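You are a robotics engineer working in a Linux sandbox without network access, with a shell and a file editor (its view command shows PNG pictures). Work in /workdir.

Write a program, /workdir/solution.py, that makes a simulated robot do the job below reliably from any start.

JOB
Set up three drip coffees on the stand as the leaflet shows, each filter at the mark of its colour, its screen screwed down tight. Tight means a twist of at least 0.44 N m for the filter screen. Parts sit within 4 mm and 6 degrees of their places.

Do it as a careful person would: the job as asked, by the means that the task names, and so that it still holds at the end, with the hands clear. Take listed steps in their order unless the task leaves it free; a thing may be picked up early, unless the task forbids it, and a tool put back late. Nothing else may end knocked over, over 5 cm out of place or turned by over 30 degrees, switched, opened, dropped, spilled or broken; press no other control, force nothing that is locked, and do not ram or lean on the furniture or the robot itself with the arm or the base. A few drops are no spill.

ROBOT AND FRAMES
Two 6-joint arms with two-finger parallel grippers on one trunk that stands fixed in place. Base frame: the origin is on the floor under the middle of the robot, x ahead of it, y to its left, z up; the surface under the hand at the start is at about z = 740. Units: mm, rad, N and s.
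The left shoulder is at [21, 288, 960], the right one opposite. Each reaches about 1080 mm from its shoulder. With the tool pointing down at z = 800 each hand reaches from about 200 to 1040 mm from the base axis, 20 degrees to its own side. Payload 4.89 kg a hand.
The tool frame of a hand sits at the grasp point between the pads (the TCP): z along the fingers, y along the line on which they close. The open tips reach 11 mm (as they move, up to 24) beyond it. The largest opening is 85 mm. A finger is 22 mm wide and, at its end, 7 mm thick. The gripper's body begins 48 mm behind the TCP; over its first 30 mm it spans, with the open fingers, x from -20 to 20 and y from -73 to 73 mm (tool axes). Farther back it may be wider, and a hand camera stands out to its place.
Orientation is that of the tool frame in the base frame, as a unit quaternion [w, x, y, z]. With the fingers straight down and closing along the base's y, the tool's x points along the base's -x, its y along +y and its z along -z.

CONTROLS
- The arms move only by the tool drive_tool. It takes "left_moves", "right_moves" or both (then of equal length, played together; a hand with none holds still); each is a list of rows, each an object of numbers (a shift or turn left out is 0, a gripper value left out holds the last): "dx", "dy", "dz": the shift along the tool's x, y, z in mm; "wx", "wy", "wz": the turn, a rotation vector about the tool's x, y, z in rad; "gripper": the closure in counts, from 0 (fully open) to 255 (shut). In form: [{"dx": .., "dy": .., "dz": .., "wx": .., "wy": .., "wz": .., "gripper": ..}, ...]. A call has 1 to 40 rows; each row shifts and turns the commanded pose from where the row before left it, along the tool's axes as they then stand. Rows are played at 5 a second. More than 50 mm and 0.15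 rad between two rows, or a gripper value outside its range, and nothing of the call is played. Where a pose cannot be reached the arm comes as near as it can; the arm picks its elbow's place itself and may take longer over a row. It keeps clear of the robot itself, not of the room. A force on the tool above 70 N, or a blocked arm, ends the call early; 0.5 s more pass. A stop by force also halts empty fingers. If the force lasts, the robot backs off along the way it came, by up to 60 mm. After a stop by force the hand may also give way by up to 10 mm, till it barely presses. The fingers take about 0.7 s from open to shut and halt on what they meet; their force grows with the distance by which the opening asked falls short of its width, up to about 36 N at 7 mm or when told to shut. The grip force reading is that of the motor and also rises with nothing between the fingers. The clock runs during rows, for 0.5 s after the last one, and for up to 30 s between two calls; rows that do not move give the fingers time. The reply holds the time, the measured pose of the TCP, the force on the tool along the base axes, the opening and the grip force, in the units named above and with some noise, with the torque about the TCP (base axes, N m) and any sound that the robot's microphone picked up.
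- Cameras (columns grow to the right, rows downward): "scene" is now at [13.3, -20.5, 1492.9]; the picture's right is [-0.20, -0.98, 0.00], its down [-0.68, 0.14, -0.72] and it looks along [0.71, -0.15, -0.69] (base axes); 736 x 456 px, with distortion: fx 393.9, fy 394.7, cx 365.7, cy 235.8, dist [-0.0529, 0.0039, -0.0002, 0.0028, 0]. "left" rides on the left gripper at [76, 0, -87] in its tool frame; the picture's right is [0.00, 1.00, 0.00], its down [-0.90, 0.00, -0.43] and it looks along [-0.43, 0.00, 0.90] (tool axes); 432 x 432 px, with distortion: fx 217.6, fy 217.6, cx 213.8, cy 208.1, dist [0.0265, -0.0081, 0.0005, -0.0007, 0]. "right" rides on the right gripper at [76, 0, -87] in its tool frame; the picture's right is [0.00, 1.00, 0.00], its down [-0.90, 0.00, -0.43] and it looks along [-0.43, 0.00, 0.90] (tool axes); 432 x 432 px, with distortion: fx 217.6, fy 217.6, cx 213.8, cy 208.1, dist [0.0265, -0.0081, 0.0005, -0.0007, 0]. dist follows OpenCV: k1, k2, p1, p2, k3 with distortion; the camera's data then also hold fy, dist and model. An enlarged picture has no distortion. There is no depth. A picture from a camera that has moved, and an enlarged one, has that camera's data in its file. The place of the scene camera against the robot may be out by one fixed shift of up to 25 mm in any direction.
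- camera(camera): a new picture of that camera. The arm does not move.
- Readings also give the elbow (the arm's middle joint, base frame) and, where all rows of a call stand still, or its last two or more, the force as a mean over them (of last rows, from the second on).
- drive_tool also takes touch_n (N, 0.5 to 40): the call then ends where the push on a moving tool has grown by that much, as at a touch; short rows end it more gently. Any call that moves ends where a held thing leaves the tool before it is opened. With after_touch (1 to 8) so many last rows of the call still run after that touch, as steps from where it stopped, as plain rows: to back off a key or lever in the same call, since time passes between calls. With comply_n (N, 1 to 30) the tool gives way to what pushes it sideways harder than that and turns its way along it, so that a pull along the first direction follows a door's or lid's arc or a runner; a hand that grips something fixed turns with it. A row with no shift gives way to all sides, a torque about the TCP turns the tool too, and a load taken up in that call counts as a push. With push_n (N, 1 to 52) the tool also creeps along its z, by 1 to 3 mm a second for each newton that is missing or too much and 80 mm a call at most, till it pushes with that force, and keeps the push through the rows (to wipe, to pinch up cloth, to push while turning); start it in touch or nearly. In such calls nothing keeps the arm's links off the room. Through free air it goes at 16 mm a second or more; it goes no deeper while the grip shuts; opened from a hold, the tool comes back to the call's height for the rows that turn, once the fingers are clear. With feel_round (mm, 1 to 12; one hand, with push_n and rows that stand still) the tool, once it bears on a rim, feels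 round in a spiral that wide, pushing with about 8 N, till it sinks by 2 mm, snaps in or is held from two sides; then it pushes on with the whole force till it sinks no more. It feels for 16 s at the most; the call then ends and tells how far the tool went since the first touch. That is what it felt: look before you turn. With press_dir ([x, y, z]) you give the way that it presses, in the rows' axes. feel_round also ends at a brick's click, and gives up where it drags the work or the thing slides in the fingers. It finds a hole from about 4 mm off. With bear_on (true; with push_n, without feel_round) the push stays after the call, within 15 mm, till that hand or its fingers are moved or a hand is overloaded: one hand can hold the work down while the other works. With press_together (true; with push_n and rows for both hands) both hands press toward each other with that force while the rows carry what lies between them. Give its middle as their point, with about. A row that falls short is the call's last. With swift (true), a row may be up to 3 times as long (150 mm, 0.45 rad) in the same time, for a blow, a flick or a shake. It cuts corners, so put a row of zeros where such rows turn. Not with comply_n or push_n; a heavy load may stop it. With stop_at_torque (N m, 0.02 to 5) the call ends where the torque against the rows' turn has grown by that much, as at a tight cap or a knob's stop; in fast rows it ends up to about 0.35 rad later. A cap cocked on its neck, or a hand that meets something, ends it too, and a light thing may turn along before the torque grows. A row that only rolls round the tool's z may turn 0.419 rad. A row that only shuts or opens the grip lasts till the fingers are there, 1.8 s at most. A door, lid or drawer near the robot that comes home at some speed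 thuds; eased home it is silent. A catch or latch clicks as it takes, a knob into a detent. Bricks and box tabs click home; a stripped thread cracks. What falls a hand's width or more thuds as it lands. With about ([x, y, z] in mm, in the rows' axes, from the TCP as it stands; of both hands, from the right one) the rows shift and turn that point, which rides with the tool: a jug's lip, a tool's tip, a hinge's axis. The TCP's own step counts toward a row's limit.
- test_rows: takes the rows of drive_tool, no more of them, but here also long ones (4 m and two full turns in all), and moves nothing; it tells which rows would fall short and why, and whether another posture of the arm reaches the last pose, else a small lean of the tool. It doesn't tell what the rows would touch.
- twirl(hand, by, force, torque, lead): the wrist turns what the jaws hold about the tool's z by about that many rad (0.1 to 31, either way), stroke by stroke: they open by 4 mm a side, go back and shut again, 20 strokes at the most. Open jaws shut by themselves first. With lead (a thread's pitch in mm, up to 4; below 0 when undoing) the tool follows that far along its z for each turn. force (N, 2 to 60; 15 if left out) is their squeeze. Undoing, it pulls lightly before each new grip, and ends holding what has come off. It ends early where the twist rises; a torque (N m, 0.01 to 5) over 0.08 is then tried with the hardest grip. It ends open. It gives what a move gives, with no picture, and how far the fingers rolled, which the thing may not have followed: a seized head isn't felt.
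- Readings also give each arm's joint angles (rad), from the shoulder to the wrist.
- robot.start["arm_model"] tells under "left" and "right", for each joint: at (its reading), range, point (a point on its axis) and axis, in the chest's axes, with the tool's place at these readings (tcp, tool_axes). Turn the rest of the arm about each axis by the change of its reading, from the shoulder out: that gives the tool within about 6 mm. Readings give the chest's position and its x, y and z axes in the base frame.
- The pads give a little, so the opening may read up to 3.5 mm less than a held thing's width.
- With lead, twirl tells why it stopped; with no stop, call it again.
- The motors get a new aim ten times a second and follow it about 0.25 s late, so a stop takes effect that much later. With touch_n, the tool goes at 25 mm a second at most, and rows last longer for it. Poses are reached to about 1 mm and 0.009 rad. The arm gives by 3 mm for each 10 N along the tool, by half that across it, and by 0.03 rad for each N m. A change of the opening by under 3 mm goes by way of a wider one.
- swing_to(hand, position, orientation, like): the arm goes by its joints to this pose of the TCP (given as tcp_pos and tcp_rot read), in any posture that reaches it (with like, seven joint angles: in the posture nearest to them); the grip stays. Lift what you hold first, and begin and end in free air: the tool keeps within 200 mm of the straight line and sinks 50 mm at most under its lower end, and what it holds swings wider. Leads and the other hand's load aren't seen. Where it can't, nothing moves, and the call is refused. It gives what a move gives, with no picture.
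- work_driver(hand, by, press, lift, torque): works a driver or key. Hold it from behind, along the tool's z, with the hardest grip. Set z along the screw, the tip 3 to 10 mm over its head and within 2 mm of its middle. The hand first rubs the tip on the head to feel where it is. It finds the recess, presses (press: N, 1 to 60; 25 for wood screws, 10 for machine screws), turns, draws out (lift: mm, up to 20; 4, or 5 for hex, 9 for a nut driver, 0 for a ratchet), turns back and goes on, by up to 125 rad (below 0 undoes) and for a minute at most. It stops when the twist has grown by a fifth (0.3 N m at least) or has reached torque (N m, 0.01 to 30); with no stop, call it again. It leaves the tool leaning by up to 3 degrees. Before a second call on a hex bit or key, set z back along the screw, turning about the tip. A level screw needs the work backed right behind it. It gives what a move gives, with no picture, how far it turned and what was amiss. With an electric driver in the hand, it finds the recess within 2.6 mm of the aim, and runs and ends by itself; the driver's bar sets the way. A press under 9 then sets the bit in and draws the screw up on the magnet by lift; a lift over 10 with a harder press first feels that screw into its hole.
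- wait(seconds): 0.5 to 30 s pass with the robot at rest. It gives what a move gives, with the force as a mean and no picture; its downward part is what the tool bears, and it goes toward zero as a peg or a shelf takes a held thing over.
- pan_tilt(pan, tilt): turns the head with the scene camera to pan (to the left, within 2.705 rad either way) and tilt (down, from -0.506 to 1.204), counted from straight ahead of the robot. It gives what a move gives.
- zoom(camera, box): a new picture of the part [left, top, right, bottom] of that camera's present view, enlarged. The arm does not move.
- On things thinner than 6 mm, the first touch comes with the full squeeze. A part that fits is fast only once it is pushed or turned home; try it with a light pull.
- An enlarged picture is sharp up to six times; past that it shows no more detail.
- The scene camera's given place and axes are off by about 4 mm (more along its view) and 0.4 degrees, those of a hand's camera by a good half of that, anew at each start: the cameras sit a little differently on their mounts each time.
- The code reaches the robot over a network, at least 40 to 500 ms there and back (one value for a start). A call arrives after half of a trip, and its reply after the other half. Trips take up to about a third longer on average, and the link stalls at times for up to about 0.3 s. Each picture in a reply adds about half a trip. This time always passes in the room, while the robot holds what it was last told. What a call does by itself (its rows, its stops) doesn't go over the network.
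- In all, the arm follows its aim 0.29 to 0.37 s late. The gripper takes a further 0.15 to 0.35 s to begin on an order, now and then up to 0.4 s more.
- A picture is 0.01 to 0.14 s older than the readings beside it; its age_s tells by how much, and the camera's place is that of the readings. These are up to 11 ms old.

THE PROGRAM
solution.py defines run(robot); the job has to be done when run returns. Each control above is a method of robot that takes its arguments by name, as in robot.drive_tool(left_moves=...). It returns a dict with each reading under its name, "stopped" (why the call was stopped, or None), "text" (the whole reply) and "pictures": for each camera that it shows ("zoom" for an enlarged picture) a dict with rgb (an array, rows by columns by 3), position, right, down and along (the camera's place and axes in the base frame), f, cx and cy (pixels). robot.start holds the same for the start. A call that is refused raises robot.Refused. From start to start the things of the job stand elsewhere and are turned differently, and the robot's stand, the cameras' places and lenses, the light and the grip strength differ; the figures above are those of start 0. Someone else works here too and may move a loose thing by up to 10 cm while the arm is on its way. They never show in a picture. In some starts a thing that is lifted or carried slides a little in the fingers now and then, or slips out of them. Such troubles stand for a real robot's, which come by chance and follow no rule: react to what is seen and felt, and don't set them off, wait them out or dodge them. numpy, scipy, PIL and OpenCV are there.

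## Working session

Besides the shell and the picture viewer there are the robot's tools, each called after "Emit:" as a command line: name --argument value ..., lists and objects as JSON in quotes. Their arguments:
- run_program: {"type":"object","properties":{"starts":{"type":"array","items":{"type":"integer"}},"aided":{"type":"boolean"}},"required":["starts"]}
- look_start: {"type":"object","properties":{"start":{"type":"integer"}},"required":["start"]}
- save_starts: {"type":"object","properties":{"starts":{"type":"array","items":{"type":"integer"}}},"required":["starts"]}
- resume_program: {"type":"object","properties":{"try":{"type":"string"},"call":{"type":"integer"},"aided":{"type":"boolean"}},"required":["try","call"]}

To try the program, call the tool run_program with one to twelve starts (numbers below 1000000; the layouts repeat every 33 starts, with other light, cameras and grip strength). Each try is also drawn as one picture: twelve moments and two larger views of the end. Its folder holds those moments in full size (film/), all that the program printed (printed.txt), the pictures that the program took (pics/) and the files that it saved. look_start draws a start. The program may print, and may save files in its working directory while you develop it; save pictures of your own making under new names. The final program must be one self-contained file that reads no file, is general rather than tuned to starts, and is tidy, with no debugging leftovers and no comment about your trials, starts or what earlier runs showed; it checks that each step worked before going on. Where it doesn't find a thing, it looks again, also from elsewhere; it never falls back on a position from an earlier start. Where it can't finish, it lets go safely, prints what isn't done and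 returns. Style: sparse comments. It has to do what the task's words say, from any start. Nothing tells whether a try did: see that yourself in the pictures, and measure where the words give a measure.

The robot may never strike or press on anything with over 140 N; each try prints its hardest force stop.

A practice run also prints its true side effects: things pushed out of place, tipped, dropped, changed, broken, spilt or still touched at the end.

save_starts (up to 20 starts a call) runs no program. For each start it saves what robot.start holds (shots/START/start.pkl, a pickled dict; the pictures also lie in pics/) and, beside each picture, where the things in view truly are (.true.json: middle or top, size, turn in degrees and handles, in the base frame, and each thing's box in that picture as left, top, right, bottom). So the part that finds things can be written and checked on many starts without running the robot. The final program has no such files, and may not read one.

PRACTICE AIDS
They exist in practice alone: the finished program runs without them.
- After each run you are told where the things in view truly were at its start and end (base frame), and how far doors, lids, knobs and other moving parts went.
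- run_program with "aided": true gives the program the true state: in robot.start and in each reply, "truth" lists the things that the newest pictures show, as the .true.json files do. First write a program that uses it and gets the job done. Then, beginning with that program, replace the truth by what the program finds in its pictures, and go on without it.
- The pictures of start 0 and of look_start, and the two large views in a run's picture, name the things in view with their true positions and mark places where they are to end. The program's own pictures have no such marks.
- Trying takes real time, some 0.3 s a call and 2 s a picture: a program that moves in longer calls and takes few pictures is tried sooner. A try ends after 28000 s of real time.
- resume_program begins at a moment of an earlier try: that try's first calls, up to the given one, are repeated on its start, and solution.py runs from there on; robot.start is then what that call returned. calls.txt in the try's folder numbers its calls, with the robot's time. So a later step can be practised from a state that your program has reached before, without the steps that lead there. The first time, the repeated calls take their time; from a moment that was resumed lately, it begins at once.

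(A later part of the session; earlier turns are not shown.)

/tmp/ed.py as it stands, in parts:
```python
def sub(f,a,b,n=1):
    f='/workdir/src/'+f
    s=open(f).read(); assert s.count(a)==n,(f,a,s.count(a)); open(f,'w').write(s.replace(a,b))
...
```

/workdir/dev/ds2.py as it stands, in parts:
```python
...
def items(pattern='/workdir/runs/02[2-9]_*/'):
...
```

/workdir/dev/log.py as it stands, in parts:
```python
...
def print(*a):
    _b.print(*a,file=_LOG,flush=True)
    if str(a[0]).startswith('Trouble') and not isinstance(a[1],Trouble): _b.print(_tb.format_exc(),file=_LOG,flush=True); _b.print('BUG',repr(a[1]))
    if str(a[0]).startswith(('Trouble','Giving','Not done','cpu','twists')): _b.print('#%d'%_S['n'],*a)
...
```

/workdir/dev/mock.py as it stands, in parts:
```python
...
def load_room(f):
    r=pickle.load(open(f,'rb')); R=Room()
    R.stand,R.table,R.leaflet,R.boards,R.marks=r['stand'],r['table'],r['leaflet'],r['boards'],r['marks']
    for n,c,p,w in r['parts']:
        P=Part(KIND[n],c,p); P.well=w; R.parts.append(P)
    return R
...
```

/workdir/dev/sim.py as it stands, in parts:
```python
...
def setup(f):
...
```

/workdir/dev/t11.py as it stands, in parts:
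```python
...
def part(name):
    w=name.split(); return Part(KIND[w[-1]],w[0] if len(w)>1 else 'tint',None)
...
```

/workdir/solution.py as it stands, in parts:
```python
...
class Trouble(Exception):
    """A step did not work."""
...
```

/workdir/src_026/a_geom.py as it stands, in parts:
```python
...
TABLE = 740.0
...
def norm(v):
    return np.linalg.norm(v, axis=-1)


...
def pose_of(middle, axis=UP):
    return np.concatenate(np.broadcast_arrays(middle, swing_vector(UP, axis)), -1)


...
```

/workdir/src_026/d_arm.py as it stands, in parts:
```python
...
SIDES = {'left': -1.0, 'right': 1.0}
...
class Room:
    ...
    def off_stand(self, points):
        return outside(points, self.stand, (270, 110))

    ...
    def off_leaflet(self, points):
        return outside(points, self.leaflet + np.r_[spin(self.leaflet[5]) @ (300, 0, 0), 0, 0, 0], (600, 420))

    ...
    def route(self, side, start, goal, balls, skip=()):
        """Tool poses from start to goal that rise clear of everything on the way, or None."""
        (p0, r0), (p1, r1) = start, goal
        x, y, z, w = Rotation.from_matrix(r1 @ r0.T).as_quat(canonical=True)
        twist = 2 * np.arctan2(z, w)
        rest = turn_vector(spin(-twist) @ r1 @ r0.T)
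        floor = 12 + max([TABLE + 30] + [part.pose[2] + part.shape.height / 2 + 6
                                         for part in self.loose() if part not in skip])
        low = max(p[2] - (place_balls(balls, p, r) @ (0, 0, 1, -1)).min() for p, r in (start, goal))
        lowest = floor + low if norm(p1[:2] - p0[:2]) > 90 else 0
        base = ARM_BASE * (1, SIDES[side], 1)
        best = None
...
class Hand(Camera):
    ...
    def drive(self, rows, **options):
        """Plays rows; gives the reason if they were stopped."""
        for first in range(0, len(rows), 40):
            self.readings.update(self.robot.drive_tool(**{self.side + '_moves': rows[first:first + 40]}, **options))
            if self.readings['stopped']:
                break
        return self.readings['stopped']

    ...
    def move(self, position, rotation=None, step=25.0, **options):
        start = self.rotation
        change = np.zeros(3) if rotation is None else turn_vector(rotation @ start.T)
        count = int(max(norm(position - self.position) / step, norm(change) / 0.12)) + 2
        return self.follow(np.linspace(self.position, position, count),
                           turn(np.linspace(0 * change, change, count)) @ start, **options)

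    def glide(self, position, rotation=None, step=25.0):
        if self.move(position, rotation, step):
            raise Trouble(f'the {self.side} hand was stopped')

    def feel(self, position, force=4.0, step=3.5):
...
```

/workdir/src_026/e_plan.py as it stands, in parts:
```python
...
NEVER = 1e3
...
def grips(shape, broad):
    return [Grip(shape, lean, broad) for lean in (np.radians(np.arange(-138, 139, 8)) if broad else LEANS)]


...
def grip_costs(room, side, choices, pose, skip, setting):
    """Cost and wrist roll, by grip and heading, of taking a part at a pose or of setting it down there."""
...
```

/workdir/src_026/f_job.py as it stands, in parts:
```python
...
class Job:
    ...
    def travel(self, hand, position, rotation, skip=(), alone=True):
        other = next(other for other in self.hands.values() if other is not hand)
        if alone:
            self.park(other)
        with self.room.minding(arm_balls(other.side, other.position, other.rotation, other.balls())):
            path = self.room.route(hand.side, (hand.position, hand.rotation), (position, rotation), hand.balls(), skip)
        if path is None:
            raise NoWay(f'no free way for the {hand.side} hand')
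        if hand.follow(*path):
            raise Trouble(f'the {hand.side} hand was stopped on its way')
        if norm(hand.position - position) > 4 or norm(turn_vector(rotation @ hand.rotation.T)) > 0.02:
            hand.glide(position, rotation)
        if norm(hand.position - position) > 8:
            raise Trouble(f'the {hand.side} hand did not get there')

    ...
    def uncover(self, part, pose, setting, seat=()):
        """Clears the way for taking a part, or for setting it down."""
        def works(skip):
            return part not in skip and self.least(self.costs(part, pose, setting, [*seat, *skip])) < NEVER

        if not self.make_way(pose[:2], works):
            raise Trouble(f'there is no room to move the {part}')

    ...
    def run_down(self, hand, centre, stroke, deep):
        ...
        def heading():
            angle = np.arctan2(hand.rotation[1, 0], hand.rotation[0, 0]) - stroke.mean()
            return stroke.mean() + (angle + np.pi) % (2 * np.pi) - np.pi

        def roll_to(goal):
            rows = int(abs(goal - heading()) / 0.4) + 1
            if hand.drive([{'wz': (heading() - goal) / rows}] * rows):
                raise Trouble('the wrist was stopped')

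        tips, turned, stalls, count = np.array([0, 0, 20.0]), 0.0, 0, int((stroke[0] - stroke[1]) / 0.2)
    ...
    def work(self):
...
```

```bash
cd /workdir && python dev/off.py runs/026*/log.txt | awk '{print}' | cut -c1-140 | tail -36; python dev/off.py runs/024*/log.txt | tail -2;  python dev/off.py runs/025*/log.txt | tail -2
```

```text
026_start34 0 true [ 0.0 -0.6] [-1.0 -0.6] [-1.0 -0.6] [-1.0 -0.6] [-1.0 -0.6] | [ 0.6  1.2  1.2  1.2  1.2]
026_start34 1 true [-1.1 -0.3] [-0.1 -0.3] [-2.1 -0.3] [-3.1  0.7] [-2.1 -0.3] | [ 1.1  0.3  2.1  3.2  2.1]
026_start34 2 true [-0.1 -0.1] [-1.1 -0.1] [-0.1 -0.1] [-0.1 -0.1] [-1.1 -0.1] | [ 0.1  1.1  0.1  0.1  1.1]
026_start36 0 true [ 1.0  0.0] [ 0.0 -1.0] [ 0.0  1.0] [ 0.0 -1.0] [ 0.0  0.0] | [ 1.0  1.0  1.0  1.0  0.0]
026_start36 1 true [ 0.0  0.0] [ 0.0 -1.0] [ 0.0  0.0] [ 1.0 -1.0] [ 1.0  0.0] | [ 0.0  1.0  0.0  1.4  1.0]
026_start36 2 true [ 1.4  0.0] [ 0.4 -1.0] [-0.6  1.0] [-0.6  0.0] [ 1.4 -1.0] | [ 1.4  1.1  1.2  0.6  1.7]
026_start37 0 true [-0.6  0.0] [ 0.4  1.0] [ 1.4 -1.0] [ 2.4 -1.0] [ 1.4 -1.0] | [ 0.6  1.1  1.7  2.6  1.7]
026_start37 1 true [ 0.0  1.0] [-1.0  0.0] [-2.0  1.0] [-2.0  1.0] [-2.0  0.0] | [ 1.0  1.0  2.2  2.2  2.0]
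026_start37 2 true [ 0.1  0.0] [ 1.1 -1.0] [ 0.1  1.0] [-0.9  1.0] [ 0.1 -1.0] | [ 0.1  1.5  1.0  1.3  1.0]
026_start38 0 true [-0.2 -0.1] [-0.2  0.9] [ 1.8 -0.1] [-0.2 -0.1] [-0.2  2.9] | [ 0.2  0.9  1.8  0.2  2.9]
026_start38 1 true [-0.2  1.0] [-0.2  2.0] [ 0.8  1.0] [-1.2  0.0] [ 2.8  1.0] | [ 1.0  2.0  1.3  1.2  3.0]
026_start38 2 true [-0.3  1.1] [-0.3  1.1] [ 0.7  1.1] [ 0.7 -0.9] [-0.3  0.1] | [ 1.1  1.1  1.3  1.1  0.3]
026_start39 0 true [-0.8 -1.0] [-0.8  0.0] [ 0.2  1.0] [ 1.2  0.0] [ 0.2  0.0] | [ 1.3  0.8  1.0  1.2  0.2]
026_start39 1 true [ 0.1  1.0] [ 0.1  0.0] [ 0.1  2.0] [ 0.1  0.0] [ 0.1  0.0] | [ 1.0  0.1  2.0  0.1  0.1]
026_start39 2 true [ 0.8 -0.9] [ 0.8  0.1] [ 1.8 -1.9] [ 2.8  1.1] [ 1.8  1.1] | [ 1.2  0.8  2.6  3.0  2.1]
026_start41 0 true [ 0.1  1.0] [ 0.1  0.0] [ 0.1  2.0] [-0.9 -1.0] [ 0.1  1.0] | [ 1.0  0.1  2.0  1.3  1.0]
026_start41 1 true [ 0.0  0.0] [-1.0  1.0] [ 0.0  2.0] [-1.0  0.0] [-1.0  1.0] | [ 0.0  1.4  2.0  1.0  1.4]
026_start41 2 true [ 0.2  0.1] [ 1.2  1.1] [ 1.2  1.1] [ 1.2  2.1] [ 0.2  0.1] | [ 0.2  1.6  1.6  2.4  0.2]
026_start45 0 true [-0.4 -0.1] [-1.4  0.9] [ 0.6 -1.1] [ 1.6 -2.1] [ 0.6 -1.1] | [ 0.4  1.7  1.3  2.6  1.3]
026_start45 1 true [ 1.1 -0.3] [ 1.1 -0.3] [ 0.1 -0.3] [ 1.1 -1.3] [ 0.1 -1.3] | [ 1.1  1.1  0.3  1.7  1.3]
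026_start45 2 true [-0.5 -1.4] [-0.5 -0.4] [-0.5 -1.4] [ 0.5 -1.4] [-0.5 -2.4] | [ 1.5  0.6  1.5  1.5  2.5]
026_start47 0 true [-0.1  0.0] [-1.1  0.0] [-0.1 -2.0] [-0.1  1.0] [-0.1  0.0] | [ 0.1  1.1  2.0  1.0  0.1]
026_start47 1 true [ 0.0  0.1] [-1.0  0.1] [ 0.0  0.1] [ 0.0 -0.9] [ 1.0 -0.9] | [ 0.1  1.0  0.1  0.9  1.3]
026_start47 2 true [ 0.3  0.0] [-0.7  0.0] [ 0.3  0.0] [ 0.3  0.0] [ 0.3  0.0] | [ 0.3  0.7  0.3  0.3  0.3]
026_start48 0 true [ 0.6 -1.0] [-0.4 -1.0] [-1.4  0.0] [-1.4  0.0] [-0.4  0.0] | [ 1.2  1.1  1.4  1.4  0.4]
026_start48 1 true [-0.0 -0.9] [-1.0  0.1] [-1.0 -0.9] [-0.0  1.1] [-0.0  2.1] | [ 0.9  1.0  1.3  1.1  2.1]
026_start48 2 true [ 1.4  0.1] [ 0.4  2.1] [-0.6  1.1] [-0.6  0.1] [-0.6  1.1] | [ 1.4  2.1  1.3  0.6  1.3]
026_start50 0 true [ 0.1  1.0] [ 0.1  0.0] [-0.9  0.0] [ 0.1 -1.0] [-0.9 -2.0] | [ 1.0  0.1  0.9  1.0  2.2]
026_start50 1 true [ 0.1 -1.0] [-0.9  0.0] [-0.9  0.0] [-0.9 -3.0] [-0.9 -1.0] | [ 1.0  0.9  0.9  3.1  1.3]
026_start50 2 true [ 0.0  0.0] [-1.0  0.0] [-1.0 -2.0] [-1.0 -2.0] [ 0.0 -2.0] | [ 0.0  1.0  2.2  2.2  2.0]
026_start52 0 true [-0.1  0.0] [-0.1 -1.0] [-1.1  0.0] [-0.1 -1.0] [-0.1  1.0] | [ 0.1  1.0  1.1  1.0  1.0]
026_start52 1 true [ 1.0 -0.0] [ 0.0 -1.0] [ 0.0 -1.0] [ 0.0 -1.0] [-1.0 -1.0] | [ 1.0  1.0  1.0  1.0  1.4]
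026_start52 2 true [ 0.2 -1.0] [-0.8 -1.0] [-1.8  1.0] [-0.8  0.0] [ 0.2  0.0] | [ 1.0  1.3  2.1  0.8  0.2]
rms true [ 0.9  1.1  1.5  1.6  1.5] max [ 1.5  2.1  2.6  3.2  3.0] steps [ 1.2  1.6  1.7  1.6]
rms est [ 0.7  0.8  1.1  1.7  1.3] max [ 1.5  1.6  2.6  3.6  3.5] steps [ 0.9  1.2  1.5  1.3]
rms true [ 1.1  1.4  1.8  1.8  2.1] max [ 2.7  2.8  3.1  3.5  3.7] steps [ 1.2  1.3  1.4  1.0]
rms est [ 0.8  1.3  1.8  2.0  2.2] max [ 1.8  2.2  3.2  3.7  3.9] steps [ 1.0  1.3  1.3  0.8]
rms true [ 0.8  1.1  1.3  1.7  1.6] max [ 1.6  1.8  2.6  3.3  3.4] steps [ 1.0  1.4  1.2  1.2]
rms est [ 0.7  0.9  1.1  2.0  1.5] max [ 1.6  1.7  2.4  4.6  4.0] steps [ 0.9  1.2  1.4  1.2]
```

```bash
cd /workdir && cat > dev/reach2.py <<'E'
import sys; sys.path.insert(0,'/workdir/dev')
from mock import *
seen={}
for f in sorted(glob.glob('runs/02[456]_start*/room.pkl')):
    k=int(f.split('start')[1].split('/')[0])%33; seen[k]=f
rng=np.random.default_rng(0); tot=bad=bad2=0
for k,f in sorted(seen.items()):
    r=load_room(f); row=[]
    for p in r.parts:
        n=b=b2=0
        for a in np.arange(0,360,15):
            d=rng.uniform(65,100)*np.array([np.cos(np.radians(a)),np.sin(np.radians(a))]); q=p.pose[:2]+d
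            if min(norm(q-o.pose[:2])-o.shape.radius-p.shape.radius for o in r.parts if o is not p)<3 or r.off_stand(q)<p.shape.radius or r.off_leaflet(q)<p.shape.radius or q[0]<r.table[0]+30 or abs(q[1]-r.table[1])>570: continue
            n+=1
            if q[0]<980: continue
            pose=pose_of(np.r_[q,TABLE+p.shape.height/2])
            c=min(grip_costs(r,s,grips(p.shape,False),pose,[p],False)[0].min() for s in SIDES)
            if c>=NEVER:
                c2=min(grip_costs(r,s,grips(p.shape,False),pose,r.parts,False)[0].min() for s in SIDES)
                if c2>=NEVER:
                    b+=1; pose[0]-=20
                    b2+=min(grip_costs(r,s,grips(p.shape,False),pose,r.parts,False)[0].min() for s in SIDES)>=NEVER
        tot+=1
        if n and b: bad+=b/n; bad2+=b2/n; row.append('%s(%d,%d) %.2f'%(p.shape.name,*p.pose[:2],b/n))
    print(k,*row,flush=True)
print(bad/tot,bad2/tot)
E
export OMP_NUM_THREADS=1 OPENBLAS_NUM_THREADS=1; timeout 570 python dev/reach2.py
```

```text
0 cup(1084,-512) 0.37
1 glass(1022,455) 0.08 saucer(901,136) 0.06 cup(1069,-368) 0.50
2 glass(1045,184) 0.25 cup(1057,-657) 0.25
3
4
5 saucer(957,275) 0.20
6
7 cup(1055,-508) 0.12 saucer(958,164) 0.25
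8
9
10
11
12 glass(1046,349) 0.18
13 lid(1070,-507) 0.17
14
15 cup(1118,-450) 0.46
16 glass(1046,281) 0.12
17 glass(1075,172) 0.38 saucer(1072,335) 0.38
18 glass(1115,296) 0.54 saucer(922,160) 0.07
19
0.014612366434734852 0.009498832308042835
```

```bash
cd /workdir && cat > dev/over.py <<'E'
import sys; sys.path.insert(0,'/workdir/dev')
import sim
from sim import *
import builtins
for f in sys.argv[1:]:
    b,j=setup(f); out=[]
    for h in j.hands.values():
        def follow(P,R,h=h,f=h.follow,**o):
            if h.part and len(P)>8 and norm(P[0]-P[-1])>60:
                M=P+R@h.held[0]; e=M[:,0]-j.room.table[0]; hi=(M[:,2]-h.part.shape.height/2-TABLE)
                out.append('%s:%d/%d/h%d'%(h.part.shape.name[:2],e.min(),min(e[0],e[-1]),hi.max()))
            return f(P,R,**o)
        h.follow=follow
    j.work(); print(f.split('/')[1],*out,flush=True)
E
export OMP_NUM_THREADS=1 OPENBLAS_NUM_THREADS=1; (python dev/over.py runs/026_start{34,36,37,38,39,41}/room.pkl >/tmp/a.txt & python dev/over.py runs/026_start{45,47,48,50,51,52}/room.pkl > /tmp/b.txt; wait); cat /tmp/a.txt /tmp/b.txt | grep -v "!!"
```

```text
026_start34 gl:45/45/h106 gl:96/96/h106 gl:-19/-19/h106 sa:108/108/h118 sa:76/76/h118 sa:153/153/h143 cu:180/180/h159 cu:97/97/h159 cu:41/41/h159 sc:180/180/h174 sc:150/150/h174 sc:42/42/h199 li:78/78/h249 li:117/117/h189 li:76/76/h189
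026_start36 gl:196/196/h106 gl:186/186/h106 gl:197/197/h131 sa:141/141/h118 sa:118/118/h118 cu:40/40/h159 cu:192/192/h159 sc:137/137/h199 sc:151/195/h174 sc:234/234/h174 li:72/72/h66 li:170/170/h214 li:53/103/h189 li:80/80/h214
026_start37 gl:139/139/h106 gl:83/83/h106 sa:204/204/h118 sa:204/204/h118 sa:146/146/h143 cu:230/230/h159 cu:264/264/h184 cu:50/50/h159 sc:237/237/h234 sc:219/219/h234 sc:210/210/h174 li:71/71/h189 li:206/206/h214
026_start38 gl:112/112/h106 gl:100/100/h106 gl:-3/-3/h106 sa:177/177/h118 sa:81/81/h118 sa:58/58/h118 cu:213/213/h159 cu:119/119/h159 cu:19/19/h159 sc:144/144/h174 sc:30/30/h199 li:174/174/h189 li:17/17/h189
026_start39 gl:145/145/h106 gl:57/57/h106 sa:157/157/h118 sa:205/205/h118 cu:218/218/h159 cu:249/249/h184 cu:214/214/h159 sc:163/213/h174 sc:124/173/h174 li:122/122/h66 sc:204/204/h174 li:216/216/h249 li:93/93/h189 li:88/88/h189
026_start41 gl:189/189/h106 gl:164/164/h131 sa:150/150/h118 sa:75/75/h143 cu:37/37/h159 cu:222/222/h184 cu:190/190/h159 sc:205/205/h234 sc:205/205/h284 sc:219/219/h174 li:157/200/h189 li:155/155/h214
026_start45 gl:181/181/h106 gl:116/116/h106 sa:178/178/h143 sa:55/55/h143 cu:38/38/h159 cu:167/167/h184 sc:111/111/h199 sc:203/203/h199 li:89/89/h189 li:77/77/h214 li:132/179/h189
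026_start47 gl:220/220/h106 gl:212/212/h106 gl:217/217/h106 sa:107/107/h118 sa:124/124/h143 cu:214/214/h159 cu:217/217/h159 cu:115/115/h159 sc:229/229/h199 sc:219/219/h234 sc:207/207/h234 li:217/217/h214 li:78/78/h189 li:22/22/h189
026_start48 gl:167/167/h106 gl:191/191/h106 gl:77/77/h106 sa:162/162/h118 sa:84/84/h118 sa:101/101/h143 cu:212/212/h159 cu:204/204/h159 cu:154/154/h159 sc:161/211/h174 sc:101/101/h199 sc:173/219/h174 li:88/88/h66 li:83/83/h189 li:170/170/h214 li:217/217/h214
026_start50 gl:197/197/h106 gl:196/196/h106 gl:163/163/h106 sa:128/128/h118 sa:127/127/h118 sa:160/160/h178 cu:196/196/h159 cu:196/196/h184 sc:197/197/h234 sc:154/203/h174 sc:203/203/h174 li:88/201/h189 li:35/35/h189 li:81/81/h214
026_start51 gl:181/181/h106 gl:58/58/h131 sa:69/69/h118 sa:26/26/h143 cu:117/117/h159 cu:181/181/h184 cu:179/179/h159 sc:104/154/h174 sc:183/183/h199 li:97/97/h214 li:178/178/h214 li:66/66/h189
026_start52 gl:184/184/h106 gl:211/211/h106 gl:201/201/h106 sa:186/186/h143 cu:211/211/h159 cu:221/221/h184 cu:221/221/h159 sc:159/209/h174 sc:137/186/h174 sc:210/210/h174 li:79/79/h189 li:215/215/h214
```

```bash
cd /workdir && python - <<'E'
import sys; sys.path.insert(0,'/tmp')
from ed import *
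sub('f_job.py',"raise Trouble(f'there is no room to move the {part}')","raise Trouble(f'there is no room or reach to move the {part}')")
sub('f_job.py',"""        if hand.follow(*path):
            raise Trouble(f'the {hand.side} hand was stopped on its way')
""","""        if stopped := hand.follow(*path):
            raise Trouble(stopped)
""")
sub('d_arm.py',"""        if self.move(position, rotation, step):
            raise Trouble(f'the {self.side} hand was stopped')
""","""        if stopped := self.move(position, rotation, step):
            raise Trouble(stopped)
""")
sub('f_job.py',"""            if hand.drive([{'wz': (heading() - goal) / rows}] * rows):
                raise Trouble('the wrist was stopped')
""","""            if reason := hand.drive([{'wz': (heading() - goal) / rows}] * rows):
                raise Trouble(reason)
""")
sub('d_arm.py',"x, y, z, w = Rotation.from_matrix(r1 @ r0.T)","_, _, z, w = Rotation.from_matrix(r1 @ r0.T)")
E
./build.sh; export OMP_NUM_THREADS=1 OPENBLAS_NUM_THREADS=1; python dev/sim.py runs/026_start37/room.pkl | cut -c1-160; awk 'length>120' solution.py | wc -l; grep -n "open(\|truth\|pickle" solution.py | grep -v "\.open(\|def open(" ; tail -32 solution.py; cp solution.py cand_027.py; rm -rf src_027; cp -r src src_027; md5sum solution.py
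```

```text
Well 1 is set up, its screen tightened with 0.56 N m.
Well 2 is set up, its screen tightened with 0.56 N m.
Well 3 is set up, its screen tightened with 0.56 N m.
026_start37 8s cpu, robot 482 s gl:8 gl:4 gl:6 sa:7 sa:6 sa:6 cu:5 cu:4 cu:3 sc:4 T:12 sc:4 T:11 sc:4 T:12 li:4 li:7 li:3
0
                mishaps, self.setbacks, upset = mishaps + 1, self.setbacks + 1, True
                if mishaps > 16 or self.setbacks > 6:
                    break
        print('Giving up.')

    def leave(self):
        for _ in range(2):
            try:
                self.empty_hands()
                for hand in self.hands.values():
                    self.park(hand)
                return
            except Exception as trouble:
                print('Trouble:', trouble)

    def report(self):
        for well, twists in enumerate(self.twists):
            twist = max(twists, default=0)
            undone = [shape.name for shape in STEPS[len(self.room.stack(well)):]]
            if twist < TIGHT:
                undone.append('screwing the screen tight')
            if undone:
                print(f'Not done at well {well + 1}:', ', '.join(undone))
            else:
                print(f'Well {well + 1} is set up, its screen tightened with {twist:.2f} N m.')


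def run(robot):
    job = Job(robot)
    job.work()
    job.leave()
    job.report()
eccc4a6dbc82227f61a90a74e8274022  solution.py
```

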